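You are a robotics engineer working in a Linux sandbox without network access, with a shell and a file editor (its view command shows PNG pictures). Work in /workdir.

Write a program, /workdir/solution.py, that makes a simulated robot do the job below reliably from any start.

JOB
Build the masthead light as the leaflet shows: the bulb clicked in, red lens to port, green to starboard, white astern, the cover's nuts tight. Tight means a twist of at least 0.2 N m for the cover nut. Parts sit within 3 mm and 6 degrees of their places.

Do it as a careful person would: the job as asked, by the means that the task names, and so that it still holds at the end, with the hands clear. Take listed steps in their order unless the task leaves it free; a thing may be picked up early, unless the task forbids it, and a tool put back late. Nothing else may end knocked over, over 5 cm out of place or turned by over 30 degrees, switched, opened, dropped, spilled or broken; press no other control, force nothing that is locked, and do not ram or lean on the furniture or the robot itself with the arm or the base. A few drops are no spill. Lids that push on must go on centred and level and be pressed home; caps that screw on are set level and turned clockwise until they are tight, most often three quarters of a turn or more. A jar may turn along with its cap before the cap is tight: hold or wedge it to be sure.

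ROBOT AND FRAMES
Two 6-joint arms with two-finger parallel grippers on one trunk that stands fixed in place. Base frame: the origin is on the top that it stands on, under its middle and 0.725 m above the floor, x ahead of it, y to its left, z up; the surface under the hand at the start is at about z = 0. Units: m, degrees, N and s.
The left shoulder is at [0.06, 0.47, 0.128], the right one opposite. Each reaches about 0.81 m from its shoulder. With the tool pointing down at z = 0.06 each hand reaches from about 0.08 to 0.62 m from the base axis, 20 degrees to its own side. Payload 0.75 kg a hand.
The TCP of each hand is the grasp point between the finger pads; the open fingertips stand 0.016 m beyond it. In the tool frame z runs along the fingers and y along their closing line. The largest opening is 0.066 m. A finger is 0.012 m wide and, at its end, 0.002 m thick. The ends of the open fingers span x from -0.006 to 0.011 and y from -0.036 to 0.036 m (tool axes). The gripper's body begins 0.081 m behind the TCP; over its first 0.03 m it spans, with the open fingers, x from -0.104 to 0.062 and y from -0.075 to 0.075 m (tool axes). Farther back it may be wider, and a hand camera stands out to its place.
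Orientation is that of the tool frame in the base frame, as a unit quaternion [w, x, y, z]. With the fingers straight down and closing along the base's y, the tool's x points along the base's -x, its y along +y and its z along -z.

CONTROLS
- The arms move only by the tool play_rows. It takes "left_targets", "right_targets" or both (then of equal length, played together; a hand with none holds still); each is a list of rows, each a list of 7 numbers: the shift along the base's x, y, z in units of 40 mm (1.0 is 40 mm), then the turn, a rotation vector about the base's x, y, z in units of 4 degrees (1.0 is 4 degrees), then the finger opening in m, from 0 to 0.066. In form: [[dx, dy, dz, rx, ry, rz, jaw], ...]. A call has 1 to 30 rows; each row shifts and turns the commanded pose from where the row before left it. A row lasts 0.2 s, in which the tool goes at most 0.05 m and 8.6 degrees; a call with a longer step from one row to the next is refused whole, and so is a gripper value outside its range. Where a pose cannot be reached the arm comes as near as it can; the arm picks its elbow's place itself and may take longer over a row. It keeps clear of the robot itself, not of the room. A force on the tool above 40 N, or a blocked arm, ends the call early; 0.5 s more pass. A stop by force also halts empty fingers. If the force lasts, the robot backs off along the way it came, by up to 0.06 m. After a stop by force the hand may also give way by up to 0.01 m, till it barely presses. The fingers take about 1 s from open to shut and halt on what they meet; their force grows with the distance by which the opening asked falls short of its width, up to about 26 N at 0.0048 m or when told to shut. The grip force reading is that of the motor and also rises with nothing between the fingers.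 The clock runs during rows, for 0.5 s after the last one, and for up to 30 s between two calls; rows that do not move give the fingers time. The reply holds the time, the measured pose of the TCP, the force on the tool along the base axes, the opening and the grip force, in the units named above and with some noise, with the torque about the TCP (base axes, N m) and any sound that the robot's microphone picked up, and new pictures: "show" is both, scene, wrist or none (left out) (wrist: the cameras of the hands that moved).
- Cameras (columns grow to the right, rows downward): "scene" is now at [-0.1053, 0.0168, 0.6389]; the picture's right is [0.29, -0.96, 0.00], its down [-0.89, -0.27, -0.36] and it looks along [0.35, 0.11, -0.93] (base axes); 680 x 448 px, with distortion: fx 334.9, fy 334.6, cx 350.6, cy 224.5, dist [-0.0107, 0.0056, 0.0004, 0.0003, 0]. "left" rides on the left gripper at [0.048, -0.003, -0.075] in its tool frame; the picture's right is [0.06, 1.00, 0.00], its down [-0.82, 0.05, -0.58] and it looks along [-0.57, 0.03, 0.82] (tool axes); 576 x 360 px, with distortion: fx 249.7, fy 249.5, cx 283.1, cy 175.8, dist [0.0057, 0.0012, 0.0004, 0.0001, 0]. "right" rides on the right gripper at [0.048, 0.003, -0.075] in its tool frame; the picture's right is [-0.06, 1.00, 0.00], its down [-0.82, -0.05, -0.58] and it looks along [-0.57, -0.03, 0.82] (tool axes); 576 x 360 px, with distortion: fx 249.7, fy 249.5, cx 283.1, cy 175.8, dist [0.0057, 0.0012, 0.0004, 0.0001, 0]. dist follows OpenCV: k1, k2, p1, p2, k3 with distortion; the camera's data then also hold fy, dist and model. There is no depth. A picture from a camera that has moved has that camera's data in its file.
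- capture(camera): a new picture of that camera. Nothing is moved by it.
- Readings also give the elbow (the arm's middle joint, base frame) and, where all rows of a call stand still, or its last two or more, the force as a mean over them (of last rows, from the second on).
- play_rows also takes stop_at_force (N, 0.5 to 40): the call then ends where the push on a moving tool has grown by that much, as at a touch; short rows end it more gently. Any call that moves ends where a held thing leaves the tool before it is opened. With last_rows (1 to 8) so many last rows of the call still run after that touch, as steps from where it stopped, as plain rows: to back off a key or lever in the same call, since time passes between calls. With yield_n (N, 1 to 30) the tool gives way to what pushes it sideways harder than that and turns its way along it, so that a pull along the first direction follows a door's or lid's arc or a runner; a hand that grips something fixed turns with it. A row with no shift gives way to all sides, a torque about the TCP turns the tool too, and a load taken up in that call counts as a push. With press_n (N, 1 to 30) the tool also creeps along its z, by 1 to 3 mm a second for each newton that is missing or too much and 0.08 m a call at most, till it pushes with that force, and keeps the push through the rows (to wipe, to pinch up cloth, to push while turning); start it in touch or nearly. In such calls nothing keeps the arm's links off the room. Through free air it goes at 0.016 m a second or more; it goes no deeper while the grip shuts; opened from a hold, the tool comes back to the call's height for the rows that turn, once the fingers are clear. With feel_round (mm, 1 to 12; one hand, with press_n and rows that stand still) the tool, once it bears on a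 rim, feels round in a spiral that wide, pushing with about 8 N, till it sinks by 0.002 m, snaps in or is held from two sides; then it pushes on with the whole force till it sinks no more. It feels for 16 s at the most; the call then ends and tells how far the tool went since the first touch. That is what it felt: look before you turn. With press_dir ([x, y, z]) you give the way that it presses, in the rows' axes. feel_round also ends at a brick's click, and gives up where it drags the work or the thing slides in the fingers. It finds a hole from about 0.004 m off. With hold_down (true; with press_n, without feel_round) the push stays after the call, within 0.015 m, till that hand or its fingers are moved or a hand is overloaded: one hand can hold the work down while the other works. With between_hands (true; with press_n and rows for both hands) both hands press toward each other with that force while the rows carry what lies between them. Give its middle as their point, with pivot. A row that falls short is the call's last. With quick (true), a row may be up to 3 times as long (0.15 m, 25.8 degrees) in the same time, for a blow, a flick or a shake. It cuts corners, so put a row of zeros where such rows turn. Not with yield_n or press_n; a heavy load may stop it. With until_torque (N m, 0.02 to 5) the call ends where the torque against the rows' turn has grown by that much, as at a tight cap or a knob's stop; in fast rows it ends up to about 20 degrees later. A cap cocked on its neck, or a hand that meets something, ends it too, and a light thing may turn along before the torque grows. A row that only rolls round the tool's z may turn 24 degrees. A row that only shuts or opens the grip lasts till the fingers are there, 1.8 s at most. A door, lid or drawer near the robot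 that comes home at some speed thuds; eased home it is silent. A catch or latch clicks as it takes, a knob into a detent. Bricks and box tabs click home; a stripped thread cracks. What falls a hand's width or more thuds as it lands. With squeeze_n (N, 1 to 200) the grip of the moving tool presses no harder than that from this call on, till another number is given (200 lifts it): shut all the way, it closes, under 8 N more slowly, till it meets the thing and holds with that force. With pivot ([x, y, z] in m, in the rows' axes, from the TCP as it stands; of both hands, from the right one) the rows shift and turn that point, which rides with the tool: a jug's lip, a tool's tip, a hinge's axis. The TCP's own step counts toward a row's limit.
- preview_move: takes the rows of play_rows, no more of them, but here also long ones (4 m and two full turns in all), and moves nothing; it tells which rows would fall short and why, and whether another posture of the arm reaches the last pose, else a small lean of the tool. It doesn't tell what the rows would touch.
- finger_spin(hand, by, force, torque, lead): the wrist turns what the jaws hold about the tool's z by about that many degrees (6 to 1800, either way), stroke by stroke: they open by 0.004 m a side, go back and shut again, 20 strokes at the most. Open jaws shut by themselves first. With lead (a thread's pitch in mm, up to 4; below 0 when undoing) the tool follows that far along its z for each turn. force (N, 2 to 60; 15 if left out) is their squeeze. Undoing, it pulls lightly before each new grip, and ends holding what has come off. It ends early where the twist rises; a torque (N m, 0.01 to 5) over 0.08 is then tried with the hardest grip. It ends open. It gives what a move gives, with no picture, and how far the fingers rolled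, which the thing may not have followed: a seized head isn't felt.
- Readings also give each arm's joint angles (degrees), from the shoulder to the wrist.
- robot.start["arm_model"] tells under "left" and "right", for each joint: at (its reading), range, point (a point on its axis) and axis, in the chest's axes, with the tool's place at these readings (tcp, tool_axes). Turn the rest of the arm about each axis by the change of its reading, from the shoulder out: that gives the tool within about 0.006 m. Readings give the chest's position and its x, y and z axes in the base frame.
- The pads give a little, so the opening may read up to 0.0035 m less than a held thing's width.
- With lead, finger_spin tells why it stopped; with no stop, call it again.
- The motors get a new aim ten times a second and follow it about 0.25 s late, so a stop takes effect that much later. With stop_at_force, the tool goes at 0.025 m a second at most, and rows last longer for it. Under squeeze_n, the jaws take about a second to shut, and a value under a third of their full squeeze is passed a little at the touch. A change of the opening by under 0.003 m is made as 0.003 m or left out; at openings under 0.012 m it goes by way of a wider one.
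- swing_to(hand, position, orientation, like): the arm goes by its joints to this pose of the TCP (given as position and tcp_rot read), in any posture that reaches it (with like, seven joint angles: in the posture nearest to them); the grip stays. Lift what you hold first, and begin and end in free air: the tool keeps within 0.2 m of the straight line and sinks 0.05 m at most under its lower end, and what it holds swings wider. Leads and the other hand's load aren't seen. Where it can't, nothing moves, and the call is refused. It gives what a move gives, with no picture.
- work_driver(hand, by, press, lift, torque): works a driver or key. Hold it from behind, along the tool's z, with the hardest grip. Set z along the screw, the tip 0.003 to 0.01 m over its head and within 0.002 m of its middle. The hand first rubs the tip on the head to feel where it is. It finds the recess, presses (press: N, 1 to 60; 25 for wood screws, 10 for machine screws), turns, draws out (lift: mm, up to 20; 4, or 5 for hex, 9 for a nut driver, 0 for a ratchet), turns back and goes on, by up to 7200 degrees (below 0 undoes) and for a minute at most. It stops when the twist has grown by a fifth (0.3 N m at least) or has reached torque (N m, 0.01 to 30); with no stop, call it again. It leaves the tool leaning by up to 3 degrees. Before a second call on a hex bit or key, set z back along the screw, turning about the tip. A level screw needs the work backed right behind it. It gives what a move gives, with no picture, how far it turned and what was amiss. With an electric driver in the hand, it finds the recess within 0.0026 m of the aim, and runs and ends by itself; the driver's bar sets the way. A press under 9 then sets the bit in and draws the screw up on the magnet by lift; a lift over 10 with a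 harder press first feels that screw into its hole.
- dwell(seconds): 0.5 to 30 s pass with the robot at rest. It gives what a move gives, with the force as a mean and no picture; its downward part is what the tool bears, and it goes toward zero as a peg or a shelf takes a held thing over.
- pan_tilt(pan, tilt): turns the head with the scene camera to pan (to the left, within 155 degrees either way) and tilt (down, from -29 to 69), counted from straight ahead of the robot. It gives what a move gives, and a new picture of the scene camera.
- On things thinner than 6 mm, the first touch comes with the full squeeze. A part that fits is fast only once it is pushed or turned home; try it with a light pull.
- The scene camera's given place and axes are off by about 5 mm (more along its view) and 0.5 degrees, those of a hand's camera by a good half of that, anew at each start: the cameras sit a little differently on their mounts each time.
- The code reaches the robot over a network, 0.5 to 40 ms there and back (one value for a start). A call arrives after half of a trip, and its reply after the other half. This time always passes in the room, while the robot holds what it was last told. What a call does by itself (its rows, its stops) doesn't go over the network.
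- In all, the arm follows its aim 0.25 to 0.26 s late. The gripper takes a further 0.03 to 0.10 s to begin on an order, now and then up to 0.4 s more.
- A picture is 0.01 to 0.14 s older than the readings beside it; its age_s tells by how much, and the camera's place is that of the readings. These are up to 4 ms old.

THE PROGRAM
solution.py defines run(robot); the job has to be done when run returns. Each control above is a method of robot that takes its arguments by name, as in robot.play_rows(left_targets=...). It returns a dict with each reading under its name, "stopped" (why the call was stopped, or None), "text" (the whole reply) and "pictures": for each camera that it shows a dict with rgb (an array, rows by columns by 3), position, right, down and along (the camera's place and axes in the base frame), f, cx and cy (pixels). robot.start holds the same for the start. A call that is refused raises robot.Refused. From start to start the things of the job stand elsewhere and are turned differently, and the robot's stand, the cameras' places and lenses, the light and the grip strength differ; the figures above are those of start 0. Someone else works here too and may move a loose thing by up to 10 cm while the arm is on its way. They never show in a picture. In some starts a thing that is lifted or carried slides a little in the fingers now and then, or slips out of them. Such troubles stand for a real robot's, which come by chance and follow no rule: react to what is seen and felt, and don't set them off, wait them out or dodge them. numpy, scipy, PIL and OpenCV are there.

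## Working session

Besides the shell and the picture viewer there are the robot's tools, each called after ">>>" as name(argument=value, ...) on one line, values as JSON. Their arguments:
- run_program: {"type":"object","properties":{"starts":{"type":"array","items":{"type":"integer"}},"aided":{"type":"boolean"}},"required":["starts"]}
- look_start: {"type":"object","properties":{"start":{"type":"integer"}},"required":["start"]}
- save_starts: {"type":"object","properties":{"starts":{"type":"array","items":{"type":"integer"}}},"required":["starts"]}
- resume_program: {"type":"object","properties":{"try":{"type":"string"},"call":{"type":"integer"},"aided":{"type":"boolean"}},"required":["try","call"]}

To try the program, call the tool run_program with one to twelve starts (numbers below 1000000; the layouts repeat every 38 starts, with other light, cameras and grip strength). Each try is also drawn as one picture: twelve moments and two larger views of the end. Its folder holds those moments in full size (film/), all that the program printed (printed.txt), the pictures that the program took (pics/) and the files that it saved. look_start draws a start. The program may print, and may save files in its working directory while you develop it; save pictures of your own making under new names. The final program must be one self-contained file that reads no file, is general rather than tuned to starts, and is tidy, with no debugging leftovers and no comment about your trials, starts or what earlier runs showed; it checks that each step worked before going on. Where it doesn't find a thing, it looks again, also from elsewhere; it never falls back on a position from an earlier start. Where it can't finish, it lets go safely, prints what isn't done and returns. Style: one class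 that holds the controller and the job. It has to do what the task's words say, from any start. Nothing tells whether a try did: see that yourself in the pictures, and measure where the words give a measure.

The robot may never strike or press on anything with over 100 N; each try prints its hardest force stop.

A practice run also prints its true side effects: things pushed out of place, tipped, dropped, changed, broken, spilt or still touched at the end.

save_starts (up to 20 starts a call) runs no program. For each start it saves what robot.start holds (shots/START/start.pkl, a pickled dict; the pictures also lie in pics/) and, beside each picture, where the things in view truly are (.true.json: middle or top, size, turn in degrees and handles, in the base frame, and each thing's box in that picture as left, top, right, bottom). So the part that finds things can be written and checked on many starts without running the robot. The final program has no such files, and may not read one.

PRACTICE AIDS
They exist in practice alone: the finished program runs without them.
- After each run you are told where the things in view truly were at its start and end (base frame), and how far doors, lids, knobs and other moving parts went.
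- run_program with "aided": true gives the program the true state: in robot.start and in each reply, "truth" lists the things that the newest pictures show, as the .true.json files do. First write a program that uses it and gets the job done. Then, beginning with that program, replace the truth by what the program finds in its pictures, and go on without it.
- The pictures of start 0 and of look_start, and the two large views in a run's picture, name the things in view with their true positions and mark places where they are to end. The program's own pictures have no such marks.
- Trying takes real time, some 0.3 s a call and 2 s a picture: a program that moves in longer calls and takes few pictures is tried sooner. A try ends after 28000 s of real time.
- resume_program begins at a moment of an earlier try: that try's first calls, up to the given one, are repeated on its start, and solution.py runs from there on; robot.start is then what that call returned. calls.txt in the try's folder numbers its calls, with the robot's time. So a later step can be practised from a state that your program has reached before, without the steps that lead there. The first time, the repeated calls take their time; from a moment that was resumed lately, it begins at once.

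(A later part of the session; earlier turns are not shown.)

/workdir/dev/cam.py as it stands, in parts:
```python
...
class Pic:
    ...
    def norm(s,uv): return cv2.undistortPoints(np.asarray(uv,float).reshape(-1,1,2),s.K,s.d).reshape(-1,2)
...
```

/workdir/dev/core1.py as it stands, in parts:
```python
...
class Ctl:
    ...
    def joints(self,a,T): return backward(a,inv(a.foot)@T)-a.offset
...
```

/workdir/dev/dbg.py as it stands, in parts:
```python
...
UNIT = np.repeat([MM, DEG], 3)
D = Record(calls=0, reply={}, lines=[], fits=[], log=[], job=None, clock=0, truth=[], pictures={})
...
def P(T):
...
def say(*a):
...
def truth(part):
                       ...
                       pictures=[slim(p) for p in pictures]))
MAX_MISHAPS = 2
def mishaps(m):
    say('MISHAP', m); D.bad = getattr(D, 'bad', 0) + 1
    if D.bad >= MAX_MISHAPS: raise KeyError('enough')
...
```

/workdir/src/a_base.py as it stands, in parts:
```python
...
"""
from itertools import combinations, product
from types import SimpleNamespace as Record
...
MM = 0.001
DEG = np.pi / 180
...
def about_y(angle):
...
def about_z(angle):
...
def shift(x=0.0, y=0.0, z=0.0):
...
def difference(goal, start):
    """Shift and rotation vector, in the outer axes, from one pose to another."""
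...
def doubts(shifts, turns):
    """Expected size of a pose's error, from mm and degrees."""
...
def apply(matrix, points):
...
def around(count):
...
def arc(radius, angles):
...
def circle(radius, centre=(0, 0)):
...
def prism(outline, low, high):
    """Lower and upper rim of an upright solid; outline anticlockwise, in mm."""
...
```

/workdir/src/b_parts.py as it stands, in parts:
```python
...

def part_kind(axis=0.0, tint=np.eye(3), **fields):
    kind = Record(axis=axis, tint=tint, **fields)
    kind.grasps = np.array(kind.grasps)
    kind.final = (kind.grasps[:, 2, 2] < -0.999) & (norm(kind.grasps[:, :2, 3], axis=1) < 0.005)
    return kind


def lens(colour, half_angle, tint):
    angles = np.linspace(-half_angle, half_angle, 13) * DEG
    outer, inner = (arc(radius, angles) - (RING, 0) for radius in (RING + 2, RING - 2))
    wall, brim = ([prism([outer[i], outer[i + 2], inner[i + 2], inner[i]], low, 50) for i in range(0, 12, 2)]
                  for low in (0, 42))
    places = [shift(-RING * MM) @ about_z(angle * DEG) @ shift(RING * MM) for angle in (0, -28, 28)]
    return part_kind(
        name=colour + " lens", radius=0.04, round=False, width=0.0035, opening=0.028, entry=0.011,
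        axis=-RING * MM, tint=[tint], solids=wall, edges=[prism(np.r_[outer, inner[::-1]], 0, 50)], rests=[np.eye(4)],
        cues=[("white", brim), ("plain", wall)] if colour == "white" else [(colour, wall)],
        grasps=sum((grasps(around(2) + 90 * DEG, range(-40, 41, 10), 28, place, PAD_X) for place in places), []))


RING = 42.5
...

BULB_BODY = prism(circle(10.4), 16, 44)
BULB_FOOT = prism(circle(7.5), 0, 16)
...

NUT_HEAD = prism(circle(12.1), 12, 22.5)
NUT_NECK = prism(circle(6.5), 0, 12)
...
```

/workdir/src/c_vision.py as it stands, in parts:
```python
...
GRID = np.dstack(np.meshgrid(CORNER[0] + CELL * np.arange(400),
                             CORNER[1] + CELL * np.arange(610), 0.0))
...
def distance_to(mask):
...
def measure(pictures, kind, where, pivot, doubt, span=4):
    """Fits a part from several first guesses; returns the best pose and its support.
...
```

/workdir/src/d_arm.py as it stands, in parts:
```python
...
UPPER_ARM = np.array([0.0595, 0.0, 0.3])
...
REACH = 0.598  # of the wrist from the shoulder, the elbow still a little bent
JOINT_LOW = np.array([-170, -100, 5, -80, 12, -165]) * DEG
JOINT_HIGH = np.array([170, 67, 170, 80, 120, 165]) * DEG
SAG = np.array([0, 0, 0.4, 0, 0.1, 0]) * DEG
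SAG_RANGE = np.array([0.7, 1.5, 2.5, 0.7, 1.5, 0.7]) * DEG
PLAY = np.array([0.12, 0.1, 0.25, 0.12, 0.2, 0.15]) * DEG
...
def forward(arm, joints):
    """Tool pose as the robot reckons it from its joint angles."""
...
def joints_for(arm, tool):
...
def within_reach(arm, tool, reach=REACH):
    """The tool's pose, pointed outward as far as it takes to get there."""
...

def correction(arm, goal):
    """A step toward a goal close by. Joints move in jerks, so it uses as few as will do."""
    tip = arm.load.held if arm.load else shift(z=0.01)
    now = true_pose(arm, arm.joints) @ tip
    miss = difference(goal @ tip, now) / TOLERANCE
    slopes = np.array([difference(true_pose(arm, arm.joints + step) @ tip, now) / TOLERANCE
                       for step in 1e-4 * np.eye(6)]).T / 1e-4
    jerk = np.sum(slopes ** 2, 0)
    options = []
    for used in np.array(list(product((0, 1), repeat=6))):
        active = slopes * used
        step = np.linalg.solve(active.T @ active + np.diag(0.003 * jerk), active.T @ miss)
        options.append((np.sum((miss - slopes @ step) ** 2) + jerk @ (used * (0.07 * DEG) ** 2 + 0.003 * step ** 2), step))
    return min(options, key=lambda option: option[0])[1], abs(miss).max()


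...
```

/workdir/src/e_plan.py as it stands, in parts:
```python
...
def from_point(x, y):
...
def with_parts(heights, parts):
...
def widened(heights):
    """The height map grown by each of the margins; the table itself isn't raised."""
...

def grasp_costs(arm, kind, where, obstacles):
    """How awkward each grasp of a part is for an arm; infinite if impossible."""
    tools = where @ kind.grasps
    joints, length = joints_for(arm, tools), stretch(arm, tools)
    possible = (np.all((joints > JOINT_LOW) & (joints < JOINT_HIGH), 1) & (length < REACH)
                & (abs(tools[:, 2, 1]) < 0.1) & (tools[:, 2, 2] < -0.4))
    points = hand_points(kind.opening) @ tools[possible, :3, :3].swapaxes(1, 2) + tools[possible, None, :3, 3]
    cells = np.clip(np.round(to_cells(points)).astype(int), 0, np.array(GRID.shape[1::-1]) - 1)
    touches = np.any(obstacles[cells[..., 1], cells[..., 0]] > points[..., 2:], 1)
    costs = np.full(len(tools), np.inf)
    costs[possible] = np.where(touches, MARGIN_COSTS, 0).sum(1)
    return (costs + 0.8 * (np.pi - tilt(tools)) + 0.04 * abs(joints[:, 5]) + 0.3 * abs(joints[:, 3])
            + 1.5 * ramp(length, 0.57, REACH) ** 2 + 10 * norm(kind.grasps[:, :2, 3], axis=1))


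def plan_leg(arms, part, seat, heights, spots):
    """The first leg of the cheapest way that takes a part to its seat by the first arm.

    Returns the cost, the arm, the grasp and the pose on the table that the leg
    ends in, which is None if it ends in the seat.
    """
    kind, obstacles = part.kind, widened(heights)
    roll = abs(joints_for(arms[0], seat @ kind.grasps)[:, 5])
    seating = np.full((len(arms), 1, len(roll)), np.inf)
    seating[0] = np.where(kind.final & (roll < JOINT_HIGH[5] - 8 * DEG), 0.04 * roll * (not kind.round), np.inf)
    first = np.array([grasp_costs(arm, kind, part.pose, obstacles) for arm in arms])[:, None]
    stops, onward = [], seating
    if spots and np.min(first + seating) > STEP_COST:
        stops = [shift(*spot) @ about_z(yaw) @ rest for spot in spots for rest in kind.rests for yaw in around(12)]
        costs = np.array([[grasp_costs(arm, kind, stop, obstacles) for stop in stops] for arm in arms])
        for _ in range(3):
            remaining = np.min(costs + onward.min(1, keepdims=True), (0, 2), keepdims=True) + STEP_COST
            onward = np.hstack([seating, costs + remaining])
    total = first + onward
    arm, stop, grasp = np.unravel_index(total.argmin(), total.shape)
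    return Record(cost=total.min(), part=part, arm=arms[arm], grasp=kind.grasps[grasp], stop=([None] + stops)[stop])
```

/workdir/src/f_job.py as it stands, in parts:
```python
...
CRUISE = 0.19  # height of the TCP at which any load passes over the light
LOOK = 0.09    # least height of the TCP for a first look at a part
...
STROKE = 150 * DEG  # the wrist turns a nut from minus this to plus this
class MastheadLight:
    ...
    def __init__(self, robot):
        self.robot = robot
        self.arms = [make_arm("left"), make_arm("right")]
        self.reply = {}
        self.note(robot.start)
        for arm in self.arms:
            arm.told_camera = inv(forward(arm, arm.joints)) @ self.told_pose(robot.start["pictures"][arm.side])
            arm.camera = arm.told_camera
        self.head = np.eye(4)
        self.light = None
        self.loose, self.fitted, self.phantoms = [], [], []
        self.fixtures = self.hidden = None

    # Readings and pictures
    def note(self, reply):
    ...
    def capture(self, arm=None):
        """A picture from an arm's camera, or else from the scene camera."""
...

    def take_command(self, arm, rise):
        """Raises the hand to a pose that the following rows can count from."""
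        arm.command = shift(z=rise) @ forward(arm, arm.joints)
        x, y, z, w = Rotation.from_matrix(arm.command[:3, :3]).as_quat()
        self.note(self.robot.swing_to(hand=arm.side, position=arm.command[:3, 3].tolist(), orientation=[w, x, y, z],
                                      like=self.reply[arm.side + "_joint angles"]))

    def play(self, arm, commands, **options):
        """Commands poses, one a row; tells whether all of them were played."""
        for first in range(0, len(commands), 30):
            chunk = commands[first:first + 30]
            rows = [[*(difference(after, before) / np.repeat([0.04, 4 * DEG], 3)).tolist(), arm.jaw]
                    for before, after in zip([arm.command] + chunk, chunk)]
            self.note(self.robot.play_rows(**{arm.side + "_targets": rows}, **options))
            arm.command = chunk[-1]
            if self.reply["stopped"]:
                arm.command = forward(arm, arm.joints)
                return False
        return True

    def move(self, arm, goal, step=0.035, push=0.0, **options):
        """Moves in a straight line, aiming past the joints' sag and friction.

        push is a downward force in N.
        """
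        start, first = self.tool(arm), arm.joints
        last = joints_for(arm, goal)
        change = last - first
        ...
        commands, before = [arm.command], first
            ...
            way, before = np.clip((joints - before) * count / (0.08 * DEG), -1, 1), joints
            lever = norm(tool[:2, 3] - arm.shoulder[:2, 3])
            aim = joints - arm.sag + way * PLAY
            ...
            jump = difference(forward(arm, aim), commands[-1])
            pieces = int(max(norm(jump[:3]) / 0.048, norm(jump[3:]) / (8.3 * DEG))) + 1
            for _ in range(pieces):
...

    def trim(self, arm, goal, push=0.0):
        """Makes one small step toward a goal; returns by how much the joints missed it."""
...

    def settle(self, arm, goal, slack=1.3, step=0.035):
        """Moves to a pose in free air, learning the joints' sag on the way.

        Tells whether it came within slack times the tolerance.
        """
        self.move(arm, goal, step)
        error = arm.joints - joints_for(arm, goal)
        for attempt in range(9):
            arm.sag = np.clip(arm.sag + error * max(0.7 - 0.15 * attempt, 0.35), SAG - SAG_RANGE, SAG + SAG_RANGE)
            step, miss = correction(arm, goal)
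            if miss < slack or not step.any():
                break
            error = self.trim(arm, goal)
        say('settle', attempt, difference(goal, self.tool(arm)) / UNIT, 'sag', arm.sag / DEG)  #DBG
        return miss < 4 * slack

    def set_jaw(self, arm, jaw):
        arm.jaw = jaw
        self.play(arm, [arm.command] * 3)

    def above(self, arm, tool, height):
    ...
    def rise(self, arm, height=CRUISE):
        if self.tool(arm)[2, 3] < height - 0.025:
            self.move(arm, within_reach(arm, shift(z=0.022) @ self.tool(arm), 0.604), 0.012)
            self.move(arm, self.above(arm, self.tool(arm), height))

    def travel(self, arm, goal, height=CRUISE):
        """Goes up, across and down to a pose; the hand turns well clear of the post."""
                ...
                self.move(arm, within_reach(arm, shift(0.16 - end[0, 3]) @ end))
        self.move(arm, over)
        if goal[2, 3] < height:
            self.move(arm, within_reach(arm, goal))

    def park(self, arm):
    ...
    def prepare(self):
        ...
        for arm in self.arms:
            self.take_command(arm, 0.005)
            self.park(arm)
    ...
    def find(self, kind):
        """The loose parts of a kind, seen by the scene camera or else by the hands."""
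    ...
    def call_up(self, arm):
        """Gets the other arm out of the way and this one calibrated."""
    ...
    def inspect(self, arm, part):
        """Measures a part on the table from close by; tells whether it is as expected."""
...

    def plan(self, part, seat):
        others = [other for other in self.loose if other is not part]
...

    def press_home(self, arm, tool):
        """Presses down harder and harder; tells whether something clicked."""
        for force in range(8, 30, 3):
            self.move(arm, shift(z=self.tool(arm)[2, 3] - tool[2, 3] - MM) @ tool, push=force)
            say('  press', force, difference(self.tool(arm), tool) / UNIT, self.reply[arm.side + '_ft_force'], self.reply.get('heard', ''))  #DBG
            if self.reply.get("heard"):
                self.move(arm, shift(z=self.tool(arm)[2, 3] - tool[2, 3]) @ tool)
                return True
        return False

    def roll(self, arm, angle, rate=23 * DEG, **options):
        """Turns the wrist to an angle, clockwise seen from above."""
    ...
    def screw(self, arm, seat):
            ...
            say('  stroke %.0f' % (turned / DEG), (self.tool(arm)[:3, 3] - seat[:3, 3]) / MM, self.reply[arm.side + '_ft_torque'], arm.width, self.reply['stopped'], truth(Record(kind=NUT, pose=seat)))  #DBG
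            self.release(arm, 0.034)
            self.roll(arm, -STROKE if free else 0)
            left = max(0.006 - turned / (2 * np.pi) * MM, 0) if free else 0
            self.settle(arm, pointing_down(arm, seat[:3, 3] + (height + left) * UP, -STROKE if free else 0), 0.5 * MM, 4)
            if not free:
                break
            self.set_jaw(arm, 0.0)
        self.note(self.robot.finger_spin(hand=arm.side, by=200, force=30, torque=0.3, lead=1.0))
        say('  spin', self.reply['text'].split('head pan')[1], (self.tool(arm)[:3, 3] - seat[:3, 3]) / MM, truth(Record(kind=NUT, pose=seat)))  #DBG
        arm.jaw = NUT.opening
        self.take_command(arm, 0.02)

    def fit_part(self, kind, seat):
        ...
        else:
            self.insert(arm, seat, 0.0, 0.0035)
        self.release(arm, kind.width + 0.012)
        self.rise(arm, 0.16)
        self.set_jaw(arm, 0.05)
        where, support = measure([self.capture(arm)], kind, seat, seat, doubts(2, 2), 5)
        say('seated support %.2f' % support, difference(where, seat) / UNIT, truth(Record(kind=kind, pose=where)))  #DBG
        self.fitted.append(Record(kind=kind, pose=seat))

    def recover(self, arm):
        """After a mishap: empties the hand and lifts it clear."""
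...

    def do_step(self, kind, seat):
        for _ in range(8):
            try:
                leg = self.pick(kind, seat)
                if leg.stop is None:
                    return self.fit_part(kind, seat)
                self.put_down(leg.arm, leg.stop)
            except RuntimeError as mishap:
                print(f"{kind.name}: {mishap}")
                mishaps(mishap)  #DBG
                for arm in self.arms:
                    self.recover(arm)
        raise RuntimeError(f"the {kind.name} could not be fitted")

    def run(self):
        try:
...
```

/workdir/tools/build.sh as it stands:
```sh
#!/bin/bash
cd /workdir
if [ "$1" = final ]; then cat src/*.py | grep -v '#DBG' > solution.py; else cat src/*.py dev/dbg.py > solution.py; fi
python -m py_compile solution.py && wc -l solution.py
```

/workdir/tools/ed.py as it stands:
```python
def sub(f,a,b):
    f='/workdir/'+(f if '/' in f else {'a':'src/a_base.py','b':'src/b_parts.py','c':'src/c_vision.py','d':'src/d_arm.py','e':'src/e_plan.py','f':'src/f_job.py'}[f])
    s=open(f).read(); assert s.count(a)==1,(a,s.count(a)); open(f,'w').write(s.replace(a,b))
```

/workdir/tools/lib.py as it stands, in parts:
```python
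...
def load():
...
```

```bash
cd /workdir && python - <<'E'
import sys;sys.path.insert(0,'tools')
from ed import sub
sub('b','BULB_BODY = prism(circle(10.4), 16, 44)','BULB_BODY = prism(circle(10.5), 16, 42.7)')
sub('b','NUT_HEAD = prism(circle(12.1), 12, 22.5)','NUT_HEAD = prism(circle(11.9), 12.5, 23.2)')
sub('d','''def correction(arm, goal):''','''def aim(arm, joints, way=np.zeros(6), push=0.0):
    """The pose to command so that joints moving a given way come to rest at these angles.

    push is a downward force in N.
    """
    lever = norm(forward(arm, joints)[:2, 3] - arm.shoulder[:2, 3])
    aimed = joints - arm.sag + way * PLAY
    aimed[1] += lever * ((1.2 * way[1] - 2.0) * DEG + push / 265)
    aimed[2] += (lever - apply(about_y(joints[1]), UPPER_ARM)[0]) * push / 227
    return forward(arm, aimed)


def correction(arm, goal):''')
sub('e','''def grasp_costs(arm, kind, where, obstacles):
    """How awkward each grasp of a part is for an arm; infinite if impossible."""
    tools = where @ kind.grasps
''','''def grasp_costs(arm, kind, tools, obstacles):
    """How awkward it is to grasp a part with each of some tool poses; infinite if impossible."""
''')
sub('e','grasp_costs(arm, kind, part.pose, obstacles)','grasp_costs(arm, kind, part.pose @ kind.grasps, obstacles)')
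sub('e','grasp_costs(arm, kind, stop, obstacles)','grasp_costs(arm, kind, stop @ kind.grasps, obstacles)')
s=open('src/f_job.py').read()
a=s.index('    def take_command');b=s.index('    def play(')
s=s[:a]+'''    def take_command(self, arm, rise=0.0):
        """Gives the hand a known command, from which the following rows count."""
        command = aim(arm, joints_for(arm, within_reach(arm, shift(z=rise) @ self.tool(arm), FULL_REACH)))
        x, y, z, w = Rotation.from_matrix(command[:3, :3]).as_quat()
        with suppress(self.robot.Refused):
            self.note(self.robot.swing_to(hand=arm.side, position=command[:3, 3].tolist(), orientation=[w, x, y, z],
                                          like=self.reply[arm.side + "_joint angles"]))
            arm.command = command

'''+s[b:]
a=s.index('            lever = norm(tool[:2, 3]');b=s.index('            pieces = int(')
s=s[:a]+'''            jump = difference(aim(arm, joints, way, push), commands[-1])
'''+s[b:]
a=s.index('    def settle(');b=s.index('    def set_jaw')
s=s[:a]+'''    def settle(self, arm, goal, slack=1.3, step=0.035):
        """Moves to a pose in free air, to within slack times the tolerance, learning the joints' sag."""
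        goal = within_reach(arm, goal, FULL_REACH)
        self.move(arm, goal, step)
        error = arm.joints - joints_for(arm, goal)
        misses = []  #DBG
        for attempt in range(9):
            misses.append(round(float(norm(difference(goal, self.tool(arm))[:3]) / MM), 1))  #DBG
            if attempt > 1 and norm(difference(goal, self.tool(arm))[:3]) > 0.006:
                say('blocked', misses, difference(goal, self.tool(arm)) / UNIT)  #DBG
                arm.sag = SAG
                raise RuntimeError(f"something is in the {arm.side} hand's way")
            arm.sag = np.clip(arm.sag + error * max(0.7 - 0.15 * attempt, 0.35), SAG - SAG_RANGE, SAG + SAG_RANGE)
            change, miss = correction(arm, goal)
            if miss < slack or not change.any():
                break
            error = self.trim(arm, goal)
        say('settle', misses, difference(goal, self.tool(arm)) / UNIT, 'sag', arm.sag[:3] / DEG)  #DBG

'''+s[b:]
s=s.replace("shift(z=0.022) @ self.tool(arm), 0.604), 0.012)","shift(z=0.022) @ self.tool(arm), FULL_REACH), 0.012)")
s=s.replace('''        self.move(arm, over)
''','''        self.move(arm, over)
        self.take_command(arm)
''')
s=s.replace('''            arm.camera = arm.told_camera
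''','''            arm.camera, arm.command = arm.told_camera, forward(arm, arm.joints)
''')
s=s.replace("self.take_command(arm, 0.005)","self.take_command(arm)")
a=s.index('    def plan(self');b=s.index('    def press_home')
s=s[:a]+'''    def surroundings(self, part):
        """The obstacles for a hand that carries a part, and free spots to set it on."""
        others = [other for other in self.loose if other is not part]
        heights = with_parts(self.fixtures, [self.light] + self.fitted + others)
        room = distance_to((heights > 0) | (self.hidden & (from_point(*part.spot) > 2 * part.kind.radius)))
        free = (room > part.kind.radius + 0.012) & (GRID[..., 0] > 0.08)
        crowding = 3 * np.maximum(part.kind.radius + 0.035 - room, 0)
        side = np.sign(self.arms[0].shoulder[1, 3])
        return widened(heights), [GRID[free][np.argmin((from_point(x, side * y) + crowding)[free]), :2]
                                  for x, y in ((0.14, 0.02), (0.16, -0.06), (0.18, 0.2), (0.36, 0.32)) if free.any()]

    def plan(self, part, seat):
        return plan_leg(self.arms, part, seat, *self.surroundings(part))

    def pick(self, kind, seat):
        """Takes up a part for the next leg of its way; returns that leg."""
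        leg = min((self.plan(part, seat) for part in self.find(kind)), key=lambda leg: leg.cost - 5 * leg.part.score)
        for _ in range(4):
            say('leg', kind.name, leg.arm.side, 'cost %.2f' % leg.cost, 'grasp', P(leg.part.pose @ leg.grasp), 'stop', P(leg.stop))  #DBG
            if np.isinf(leg.cost):
                self.phantoms.append(leg.part)
                break
            arm, part = leg.arm, leg.part
            self.call_up(arm)
            arm.jaw = kind.opening
            self.travel(arm, self.above(arm, part.pose @ leg.grasp, LOOK))
            if self.inspect(arm, part):
                self.settle(arm, shift(z=0.027) @ part.pose @ leg.grasp, 3)
                if self.inspect(arm, part):
                    self.grip(arm, part, leg.grasp)
                    return leg
            leg = self.plan(part, seat)
        raise RuntimeError(f"the {kind.name} cannot be gripped where it is")

    def grip(self, arm, part, grasp):
        self.move(arm, part.pose @ grasp, 0.005, stop_at_force=20)
        self.settle(arm, part.pose @ grasp, 2, 0.003)
        self.set_jaw(arm, 0.0)
        part.held, part.grasp = inv(self.tool(arm)) @ part.pose, grasp
        say('grip', arm.width, difference(part.held, inv(grasp)) / UNIT)  #DBG
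        arm.load = part
        self.loose = [other for other in self.loose if other is not part]
        self.check_grip(arm)

    def check_grip(self, arm):
        if abs(arm.width - arm.load.kind.width) > 0.0025:
            raise RuntimeError(f"the {arm.load.kind.name} is not in the fingers")

    def look_at_load(self, arm):
        """Measures how the part sits in the fingers, where it may have slid; tells whether it could."""
        part, picture = arm.load, self.capture(arm)
        tool = picture.pose @ inv(arm.camera)
        fits = [measure([picture], part.kind, tool @ part.held, tool @ shift(z=0.008), doubt)
                for doubt in (doubts((1.5, 0.8, 1.5), (0.7, 1.4, 1)), doubts((4, 0.8, 4), (0.7, 10, 1)))]
        where, support = fits[int(fits[1][1] > fits[0][1] + 0.08)]
        say('load support %.2f %.2f' % (fits[0][1], fits[1][1]), difference(inv(tool) @ where, part.held) / UNIT, P(where), truth(Record(kind=part.kind, pose=where)))  #DBG
        if support > 0.45:
            part.held = inv(tool) @ where
        return support > 0.45

    def check_load(self, arm):
        """Makes sure that the part still sits well enough in the fingers to be fitted."""
        self.check_grip(arm)
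        part = arm.load
        if not self.look_at_load(arm):
            raise RuntimeError(f"the {part.kind.name} cannot be made out in the fingers")
        slide = difference(part.held @ part.grasp, np.eye(4))
        if np.any(abs(slide) > doubts((3 if part.kind.round else 9, 3, 8), (7, 7, 12))):
            raise RuntimeError(f"the {part.kind.name} has slid in the fingers")

    def release(self, arm, opening):
        self.set_jaw(arm, opening)
        arm.load = None

    def lower(self, arm, tool, height, floor=0.0):
        """Lowers the load toward a pose till it is stopped; returns the height left."""
        for level in np.linspace(height, floor, int((height - floor) / 0.003) + 2)[1:]:
            self.trim(arm, within_reach(arm, shift(z=level) @ tool, FULL_REACH))
            say('  lower', difference(self.tool(arm), tool) / UNIT, 'want %.1f' % (level / MM), self.reply[arm.side + '_ft_force'], self.reply.get('heard', ''))  #DBG
            if self.tool(arm)[2, 3] - tool[2, 3] > level + 0.0035:
                break
        else:
            self.trim(arm, shift(z=floor - MM) @ tool, push=2.5)
            say('  pushed', difference(self.tool(arm), tool) / UNIT, self.reply[arm.side + '_ft_force'], self.reply.get('heard', ''))  #DBG
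        return self.tool(arm)[2, 3] - tool[2, 3]

    def put_down(self, arm, where):
        part = arm.load
        self.travel(arm, self.above(arm, where @ inv(part.held), LOOK))
        height = 0.008 if self.look_at_load(arm) else 0.03
        tool = where @ inv(part.held)
        self.settle(arm, shift(z=height) @ tool, 3, 0.015)
        self.lower(arm, tool, height)
        self.release(arm, part.kind.opening)
        part.pose, part.spot = where, where[:2, 3]
        self.loose.append(part)

    def clear_hand(self, arm):
        """Lifts a hand clear and sets aside whatever it still holds."""
        part = arm.load
        if part and (arm.width < 0.0015 or norm(difference(self.tool(arm) @ part.held, part.pose)[:3]) < 0.005):
            self.release(arm, part.kind.opening)
        self.rise(arm)
        if arm.load:
            obstacles, spots = self.surroundings(part)
            stops = np.array([part.pose] + [shift(*spot) @ about_z(yaw) @ part.kind.rests[part.rest]
                                            for spot in spots for yaw in around(12)])
            self.put_down(arm, stops[grasp_costs(arm, part.kind, stops @ inv(part.held), obstacles).argmin()])

    # Fitting

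    def insert(self, arm, seat, floor, slack):
        """Brings the load down to floor over its seat, trying around it if it is stopped."""
        part = arm.load
        over = seat @ shift(part.kind.berth, 0, 0.122 - seat[2, 3])
        self.travel(arm, self.above(arm, over @ inv(part.held), CRUISE))
        self.check_load(arm)
        self.settle(arm, over @ inv(part.held), 3, 0.015)
        for offset in np.r_[np.zeros((2, 2)), arc(1.1 * MM, around(6)), arc(2.1 * MM, around(6) + 0.5)]:
            self.check_load(arm)
            tool = shift(*offset) @ seat @ inv(part.held)
            self.settle(arm, shift(z=part.kind.entry) @ tool, step=0.006)
            say('  entry', offset / MM, truth(Record(kind=part.kind, pose=seat)))  #DBG
            if self.lower(arm, tool, part.kind.entry, floor) < floor + slack:
                return tool
            self.move(arm, within_reach(arm, shift(z=0.006) @ self.tool(arm), FULL_REACH))
        raise RuntimeError(f"the {part.kind.name} does not go in")

'''+s[b:]
a=s.index('    def press_home');b=s.index('    def roll(')
s=s[:a]+'''    def press_home(self, arm, tool):
        """Presses the load down harder and harder till it clicks."""
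        for force in range(8, 30, 3):
            self.trim(arm, shift(z=self.tool(arm)[2, 3] - tool[2, 3] - MM) @ tool, push=force)
            say('  press', force, difference(self.tool(arm), tool) / UNIT, self.reply[arm.side + '_ft_force'], self.reply.get('heard', ''))  #DBG
            if self.reply.get("heard"):
                return self.move(arm, self.tool(arm))
        raise RuntimeError(f"the {arm.load.kind.name} does not click in")

'''+s[b:]
s=s.replace('''            self.release(arm, 0.034)
            self.roll(arm, -STROKE if free else 0)
''','''            if not free:
                self.move(arm, self.tool(arm))
            self.release(arm, 0.034)
            if not free:
                self.take_command(arm)
            self.roll(arm, -STROKE if free else 0)
''').replace("-STROKE if free else 0), 0.5 * MM, 4)","-STROKE if free else 0), 2)")
s=s.replace('''            self.insert(arm, seat, 0.0, 0.0035)
''','''            self.insert(arm, seat, 0.0, 0.0035)
            self.check_load(arm)
            say('before release', difference(inv(seat) @ self.tool(arm) @ arm.load.held, np.eye(4)) / UNIT)  #DBG
            if np.any(abs(difference(self.tool(arm) @ arm.load.held, seat)) > doubts((3, 3, 4), 5)):
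                raise RuntimeError(f"the {kind.name} is beside its seat")
''')
a=s.index('    def recover');b=s.index('    def run(self)')
s=s[:a]+'''    def do_step(self, kind, seat):
        for _ in range(10):
            try:
                for arm in self.arms:
                    self.clear_hand(arm)
                leg = self.pick(kind, seat)
                if leg.stop is None:
                    return self.fit_part(kind, seat)
                self.put_down(leg.arm, leg.stop)
            except RuntimeError as mishap:
                print(f"{kind.name}: {mishap}")
                mishaps(mishap)  #DBG
        raise RuntimeError(f"the {kind.name} could not be fitted")

'''+s[b:]
s=s.replace('''        for arm in self.arms:
            self.park(arm)


def run''','''        for arm in self.arms:
            with suppress(RuntimeError):
                self.clear_hand(arm)
            with suppress(RuntimeError):
                self.park(arm)


def run''')
open('src/f_job.py','w').write(s)
sub('a','from itertools','from contextlib import suppress\nfrom itertools')
sub('d','JOINT_LOW =','FULL_REACH = 0.604\nJOINT_LOW =')
sub('b','def part_kind(axis=0.0, tint=np.eye(3), **fields):\n    kind = Record(axis=axis, tint=tint, **fields)','def part_kind(axis=0.0, berth=0.0, tint=np.eye(3), **fields):\n    kind = Record(axis=axis, berth=berth, tint=tint, **fields)')
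sub('b','axis=-RING * MM, tint','berth=0.005, axis=-RING * MM, tint')
sub('dev/dbg.py','MAX_MISHAPS = 2','MAX_MISHAPS = 3')
sub('dev/dbg.py',"    say('MISHAP', m);","    say('MISHAP', m, [(t['name'], t['centre'], t['yaw'], t['tilt']) for t in D.truth if t['tilt'] > 8 and 'leaf' not in t['name']]);")
E
tools/build.sh
```

```text
1272 solution.py
```

>>> run_program(starts=[1,3,4,5], aided=true)

```text
start 1: the program ran to its end; ended at 83 s after 51 calls; force stops 0; side effects: none; picture: runs/017_start1/film.png
truly, at the start (base frame, m): red lens middle [0.238, 0.504, 0.025], turned 73.0 degrees; green lens middle [0.477, 0.24, 0.025], turned 87.0 degrees; white lens middle [0.349, 0.253, 0.025], turned -180.0 degrees; light cover middle [0.45, -0.134, 0.01], turned 20.0 degrees; led bulb middle [0.452, 0.286, 0.022], turned 39.0 degrees; cover nut middle [0.219, 0.124, 0.012], turned -40.0 degrees; cover nut middle [0.179, -0.078, 0.012], turned 145.0 degrees; cover nut middle [0.192, 0.075, 0.012], turned -88.0 degrees; liner cup middle [0.298, -0.42, 0.033], turned -90.0 degrees; bulb block middle [0.428, 0.42, 0.007], turned -90.0 degrees; catch pot middle [0.378, -0.58, 0.043], turned -90.0 degrees; leaflet middle [0.645, -0.62, 0.133], turned -90.0 degrees; rim seal middle [0.298, -0.78, 0.007], turned -90.0 degrees
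truly, at the end (base frame, m): red lens middle [0.238, 0.504, 0.025], turned 73.0 degrees; green lens middle [0.477, 0.24, 0.025], turned 87.0 degrees; white lens middle [0.349, 0.253, 0.025], turned -180.0 degrees; light cover middle [0.45, -0.134, 0.01], turned 20.0 degrees; led bulb middle [0.452, 0.286, 0.022], turned 39.0 degrees; cover nut middle [0.219, 0.124, 0.012], turned -40.0 degrees; cover nut middle [0.179, -0.078, 0.012], turned 145.0 degrees; cover nut middle [0.192, 0.075, 0.012], turned -88.0 degrees; liner cup middle [0.298, -0.42, 0.033], turned -90.0 degrees; catch pot middle [0.378, -0.58, 0.043], turned -90.0 degrees; bulb block middle [0.428, 0.42, 0.007], turned -90.0 degrees; rim seal middle [0.298, -0.78, 0.007], turned -90.0 degrees; leaflet middle [0.645, -0.62, 0.133], turned -90.0 degrees; pot lid middle [0.463, -0.78, 0.017], turned -90.0 degrees
ValueError('operands could not be broadcast together with shapes (610,400,16) (4,) ')

start 3: the program ran to its end; ended at 88 s after 51 calls; force stops 0; side effects: none; picture: runs/017_start3/film.png
truly, at the start (base frame, m): red lens middle [0.171, 0.119, 0.025], turned -97.0 degrees; green lens middle [0.293, 0.245, 0.025], turned 141.0 degrees; white lens middle [0.441, 0.241, 0.025], turned -30.0 degrees; light cover middle [0.445, -0.156, 0.01], turned -26.0 degrees; led bulb middle [0.25, 0.176, 0.022], turned 25.0 degrees; cover nut middle [0.258, 0.118, 0.012], turned 86.0 degrees; cover nut middle [0.331, -0.193, 0.012], turned -2.0 degrees; cover nut middle [0.318, -0.046, 0.012], turned 56.0 degrees; bulb block middle [0.428, 0.42, 0.007], turned -90.0 degrees; leaflet middle [0.644, 0.114, 0.133], turned -92.0 degrees; liner cup middle [0.298, -0.42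, 0.033], turned -90.0 degrees
truly, at the end (base frame, m): red lens middle [0.171, 0.119, 0.025], turned -97.0 degrees; green lens middle [0.293, 0.245, 0.025], turned 141.0 degrees; white lens middle [0.441, 0.241, 0.025], turned -30.0 degrees; light cover middle [0.445, -0.156, 0.01], turned -26.0 degrees; led bulb middle [0.25, 0.176, 0.022], turned 25.0 degrees; cover nut middle [0.258, 0.118, 0.012], turned 86.0 degrees; cover nut middle [0.331, -0.193, 0.012], turned -2.0 degrees; cover nut middle [0.318, -0.046, 0.012], turned 56.0 degrees; liner cup middle [0.298, -0.42, 0.033], turned -90.0 degrees; catch pot middle [0.378, -0.58, 0.043], turned -90.0 degrees; bulb block middle [0.428, 0.42, 0.007], turned -90.0 degrees; rim seal middle [0.298, -0.78, 0.007], turned -90.0 degrees; leaflet middle [0.645, -0.62, 0.133], turned -90.0 degrees; pot lid middle [0.463, -0.78, 0.017], turned -90.0 degrees
ValueError('operands could not be broadcast together with shapes (610,400,16) (4,) ')

start 4: the program ran to its end; ended at 84 s after 51 calls; force stops 0; side effects: none; picture: runs/017_start4/film.png
truly, at the start (base frame, m): red lens middle [0.232, 0.237, 0.025], turned -75.0 degrees; green lens middle [0.329, 0.234, 0.025], turned 56.0 degrees; white lens middle [0.202, 0.104, 0.025], turned -81.0 degrees; light cover middle [0.158, -0.127, 0.01], turned 92.0 degrees; led bulb middle [0.404, 0.194, 0.022], turned -88.0 degrees; cover nut middle [0.197, 0.184, 0.012], turned 68.0 degrees; cover nut middle [0.191, 0.009, 0.012], turned 37.0 degrees; cover nut middle [0.307, -0.154, 0.012], turned 123.0 degrees; liner cup middle [0.248, -0.47, 0.033], turned -90.0 degrees; bulb block middle [0.378, 0.37, 0.007], turned -90.0 degrees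; catch pot middle [0.328, -0.63, 0.043], turned -90.0 degrees; leaflet middle [0.595, -0.67, 0.133], turned -90.0 degrees; leaflet middle [0.577, 0.076, 0.133], turned -86.0 degrees
truly, at the end (base frame, m): red lens middle [0.232, 0.237, 0.025], turned -75.0 degrees; green lens middle [0.329, 0.234, 0.025], turned 56.0 degrees; white lens middle [0.202, 0.104, 0.025], turned -81.0 degrees; light cover middle [0.158, -0.127, 0.01], turned 92.0 degrees; led bulb middle [0.404, 0.194, 0.022], turned -88.0 degrees; cover nut middle [0.197, 0.184, 0.012], turned 68.0 degrees; cover nut middle [0.191, 0.009, 0.012], turned 37.0 degrees; cover nut middle [0.307, -0.154, 0.012], turned 123.0 degrees; liner cup middle [0.248, -0.47, 0.033], turned -90.0 degrees; bulb block middle [0.378, 0.37, 0.007], turned -90.0 degrees; catch pot middle [0.328, -0.63, 0.043], turned -90.0 degrees; leaflet middle [0.595, -0.67, 0.133], turned -90.0 degrees
ValueError('operands could not be broadcast together with shapes (610,400,16) (4,) ')

start 5: the program ran to its end; ended at 82 s after 49 calls; force stops 0; side effects: none; picture: runs/017_start5/film.png
truly, at the start (base frame, m): red lens middle [0.268, 0.363, 0.025], turned 96.0 degrees; green lens middle [0.382, 0.21, 0.025], turned -115.0 degrees; white lens middle [0.373, 0.294, 0.025], turned 129.0 degrees; light cover middle [0.184, 0.127, 0.01], turned 20.0 degrees; led bulb middle [0.217, 0.245, 0.022], turned -109.0 degrees; cover nut middle [0.488, -0.121, 0.012], turned 147.0 degrees; cover nut middle [0.3, -0.122, 0.012], turned 124.0 degrees; cover nut middle [0.232, -0.059, 0.012], turned -79.0 degrees; bulb block middle [0.428, 0.42, 0.007], turned -90.0 degrees; liner cup middle [0.298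, -0.42, 0.033], turned -90.0 degrees; catch pot middle [0.378, -0.58, 0.043], turned -90.0 degrees; leaflet middle [0.645, -0.62, 0.133], turned -90.0 degrees; rim seal middle [0.298, -0.78, 0.007], turned -90.0 degrees
truly, at the end (base frame, m): red lens middle [0.268, 0.363, 0.025], turned 96.0 degrees; green lens middle [0.382, 0.21, 0.025], turned -115.0 degrees; white lens middle [0.373, 0.294, 0.025], turned 129.0 degrees; light cover middle [0.184, 0.127, 0.01], turned 20.0 degrees; led bulb middle [0.217, 0.245, 0.022], turned -109.0 degrees; cover nut middle [0.488, -0.121, 0.012], turned 147.0 degrees; cover nut middle [0.3, -0.122, 0.012], turned 124.0 degrees; cover nut middle [0.232, -0.059, 0.012], turned -79.0 degrees; liner cup middle [0.298, -0.42, 0.033], turned -90.0 degrees; catch pot middle [0.378, -0.58, 0.043], turned -90.0 degrees; bulb block middle [0.428, 0.42, 0.007], turned -90.0 degrees; rim seal middle [0.298, -0.78, 0.007], turned -90.0 degrees; leaflet middle [0.645, -0.62, 0.133], turned -90.0 degrees; pot lid middle [0.463, -0.78, 0.017], turned -90.0 degrees
ValueError('operands could not be broadcast together with shapes (610,400,16) (4,) ')
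```

```bash
cd /workdir && python - <<'E'
import sys;sys.path.insert(0,'tools')
from ed import sub
sub('e','def plan_leg(arms, part, seat, heights, spots):','def plan_leg(arms, part, seat, obstacles, spots):')
sub('e','    kind, obstacles = part.kind, widened(heights)\n','    kind = part.kind\n')
E
tools/build.sh; python tools/t_plan.py 1 3; python -m pyflakes solution.py 2>&1 | head
```

```text
1272 solution.py
1 9.3s |b 0.63 l0.2 |r 0.86 l0.0 |g 0.76 l0.1 |w 0.68 l0.1 |c 0.88 r2.1 |n 0.87 l0.0 |n 0.84 l0.0 |n 0.81 l0.0 1.2s
3 9.7s |b 0.77 l0.0 |r 0.84 l0.1 |g 0.78 l0.1 |w 0.62 l0.1 |c 0.92 r2.1 |n 0.87 r2.0 |n 0.86 l0.2 |n 0.85 l0.2 1.9s
python3.13: No module named pyflakes
```

>>> run_program(starts=[1,3,4,5], aided=true)

```text
start 1: the program ran to its end; ended at 242 s after 180 calls; force stops 0; side effects: ml green is still touched; picture: runs/018_start1/film.png
truly, at the start (base frame, m): red lens middle [0.238, 0.504, 0.025], turned 73.0 degrees; green lens middle [0.477, 0.24, 0.025], turned 87.0 degrees; white lens middle [0.349, 0.253, 0.025], turned -180.0 degrees; light cover middle [0.45, -0.134, 0.01], turned 20.0 degrees; led bulb middle [0.452, 0.286, 0.022], turned 39.0 degrees; cover nut middle [0.219, 0.124, 0.012], turned -40.0 degrees; cover nut middle [0.179, -0.078, 0.012], turned 145.0 degrees; cover nut middle [0.192, 0.075, 0.012], turned -88.0 degrees; liner cup middle [0.298, -0.42, 0.033], turned -90.0 degrees; bulb block middle [0.428, 0.42, 0.007], turned -90.0 degrees; catch pot middle [0.378, -0.58, 0.043], turned -90.0 degrees; leaflet middle [0.645, -0.62, 0.133], turned -90.0 degrees; rim seal middle [0.298, -0.78, 0.007], turned -90.0 degrees
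truly, at the end (base frame, m): red lens middle [0.399, 0.129, 0.075], turned 55.0 degrees; green lens middle [0.392, 0.069, 0.169], turned -58.0 degrees; white lens middle [0.349, 0.253, 0.025], turned -180.0 degrees; light cover middle [0.45, -0.134, 0.01], turned 20.0 degrees; led bulb middle [0.378, 0.1, 0.072], turned 50.0 degrees; cover nut middle [0.219, 0.124, 0.012], turned -40.0 degrees; cover nut middle [0.179, -0.078, 0.012], turned 145.0 degrees; cover nut middle [0.192, 0.075, 0.012], turned -88.0 degrees; liner cup middle [0.298, -0.42, 0.033], turned -90.0 degrees; leaflet middle [0.647, 0.14, 0.133], turned -90.0 degrees; catch pot middle [0.378, -0.58, 0.043], turned -90.0 degrees; bulb block middle [0.428, 0.42, 0.007], turned -90.0 degrees; rim seal middle [0.298, -0.78, 0.007], turned -90.0 degrees; leaflet middle [0.645, -0.62, 0.133], turned -90.0 degrees; pot lid middle [0.463, -0.78, 0.017], turned -90.0 degrees
green lens: the green lens is beside its seat
ValueError('operands could not be broadcast together with shapes (49,) (54,) ')

start 3: the program ran to its end; ended at 1094 s after 730 calls; force stops 0; side effects: none; picture: runs/018_start3/film.png
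truly, at the start (base frame, m): red lens middle [0.171, 0.119, 0.025], turned -97.0 degrees; green lens middle [0.293, 0.245, 0.025], turned 141.0 degrees; white lens middle [0.441, 0.241, 0.025], turned -30.0 degrees; light cover middle [0.445, -0.156, 0.01], turned -26.0 degrees; led bulb middle [0.25, 0.176, 0.022], turned 25.0 degrees; cover nut middle [0.258, 0.118, 0.012], turned 86.0 degrees; cover nut middle [0.331, -0.193, 0.012], turned -2.0 degrees; cover nut middle [0.318, -0.046, 0.012], turned 56.0 degrees; bulb block middle [0.428, 0.42, 0.007], turned -90.0 degrees; leaflet middle [0.644, 0.114, 0.133], turned -92.0 degrees; liner cup middle [0.298, -0.42, 0.033], turned -90.0 degrees
truly, at the end (base frame, m): white lens middle [0.346, 0.1, 0.075], turned -179.0 degrees; light cover middle [0.379, 0.1, 0.11], turned -90.0 degrees; cover nut middle [0.42, 0.1, 0.118], turned -27.0 degrees; cover nut middle [0.362, 0.139, 0.118], turned -45.0 degrees; cover nut middle [0.362, 0.061, 0.118], turned -45.0 degrees; liner cup middle [0.298, -0.42, 0.033], turned -90.0 degrees; catch pot middle [0.378, -0.58, 0.043], turned -90.0 degrees; bulb block middle [0.428, 0.42, 0.007], turned -90.0 degrees; rim seal middle [0.298, -0.78, 0.007], turned -90.0 degrees; leaflet middle [0.645, -0.62, 0.133], turned -90.0 degrees; pot lid middle [0.463, -0.78, 0.017], turned -90.0 degrees
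nut: the nut is not where it was seen
The masthead light is built.

start 4: the program ran to its end; ended at 104 s after 65 calls; force stops 0; side effects: ml bulb is still touched; picture: runs/018_start4/film.png
truly, at the start (base frame, m): red lens middle [0.232, 0.237, 0.025], turned -75.0 degrees; green lens middle [0.329, 0.234, 0.025], turned 56.0 degrees; white lens middle [0.202, 0.104, 0.025], turned -81.0 degrees; light cover middle [0.158, -0.127, 0.01], turned 92.0 degrees; led bulb middle [0.404, 0.194, 0.022], turned -88.0 degrees; cover nut middle [0.197, 0.184, 0.012], turned 68.0 degrees; cover nut middle [0.191, 0.009, 0.012], turned 37.0 degrees; cover nut middle [0.307, -0.154, 0.012], turned 123.0 degrees; liner cup middle [0.248, -0.47, 0.033], turned -90.0 degrees; bulb block middle [0.378, 0.37, 0.007], turned -90.0 degrees; catch pot middle [0.328, -0.63, 0.043], turned -90.0 degrees; leaflet middle [0.595, -0.67, 0.133], turned -90.0 degrees; leaflet middle [0.577, 0.076, 0.133], turned -86.0 degrees
truly, at the end (base frame, m): red lens middle [0.232, 0.237, 0.025], turned -75.0 degrees; green lens middle [0.329, 0.234, 0.025], turned 56.0 degrees; white lens middle [0.202, 0.104, 0.025], turned -81.0 degrees; light cover middle [0.158, -0.127, 0.01], turned 92.0 degrees; led bulb middle [0.322, 0.048, 0.168], turned -106.0 degrees; cover nut middle [0.197, 0.184, 0.012], turned 68.0 degrees; cover nut middle [0.191, 0.009, 0.012], turned 37.0 degrees; cover nut middle [0.307, -0.154, 0.012], turned 123.0 degrees; liner cup middle [0.248, -0.47, 0.033], turned -90.0 degrees; leaflet middle [0.577, 0.076, 0.133], turned -86.0 degrees; catch pot middle [0.328, -0.63, 0.043], turned -90.0 degrees; bulb block middle [0.378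, 0.37, 0.007], turned -90.0 degrees; leaflet middle [0.595, -0.67, 0.133], turned -90.0 degrees
bulb: the bulb has slid in the fingers
ValueError('operands could not be broadcast together with shapes (49,) (234,) ')

start 5: the program ran to its end; ended at 1064 s after 692 calls; force stops 0; side effects: none; picture: runs/018_start5/film.png
truly, at the start (base frame, m): red lens middle [0.268, 0.363, 0.025], turned 96.0 degrees; green lens middle [0.382, 0.21, 0.025], turned -115.0 degrees; white lens middle [0.373, 0.294, 0.025], turned 129.0 degrees; light cover middle [0.184, 0.127, 0.01], turned 20.0 degrees; led bulb middle [0.217, 0.245, 0.022], turned -109.0 degrees; cover nut middle [0.488, -0.121, 0.012], turned 147.0 degrees; cover nut middle [0.3, -0.122, 0.012], turned 124.0 degrees; cover nut middle [0.232, -0.059, 0.012], turned -79.0 degrees; bulb block middle [0.428, 0.42, 0.007], turned -90.0 degrees; liner cup middle [0.298, -0.42, 0.033], turned -90.0 degrees; catch pot middle [0.378, -0.58, 0.043], turned -90.0 degrees; leaflet middle [0.645, -0.62, 0.133], turned -90.0 degrees; rim seal middle [0.298, -0.78, 0.007], turned -90.0 degrees
truly, at the end (base frame, m): red lens middle [0.397, 0.129, 0.075], turned 55.0 degrees; white lens middle [0.345, 0.1, 0.075], turned -179.0 degrees; light cover middle [0.377, 0.1, 0.11], turned -90.0 degrees; cover nut middle [0.362, 0.139, 0.118], turned 96.0 degrees; cover nut middle [0.362, 0.061, 0.118], turned 78.0 degrees; cover nut middle [0.42, 0.1, 0.118], turned -173.0 degrees; liner cup middle [0.298, -0.42, 0.033], turned -90.0 degrees; catch pot middle [0.378, -0.58, 0.043], turned -90.0 degrees; bulb block middle [0.428, 0.42, 0.007], turned -90.0 degrees; rim seal middle [0.298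, -0.78, 0.007], turned -90.0 degrees; leaflet middle [0.645, -0.62, 0.133], turned -90.0 degrees; pot lid middle [0.463, -0.78, 0.017], turned -90.0 degrees
The masthead light is built.
```

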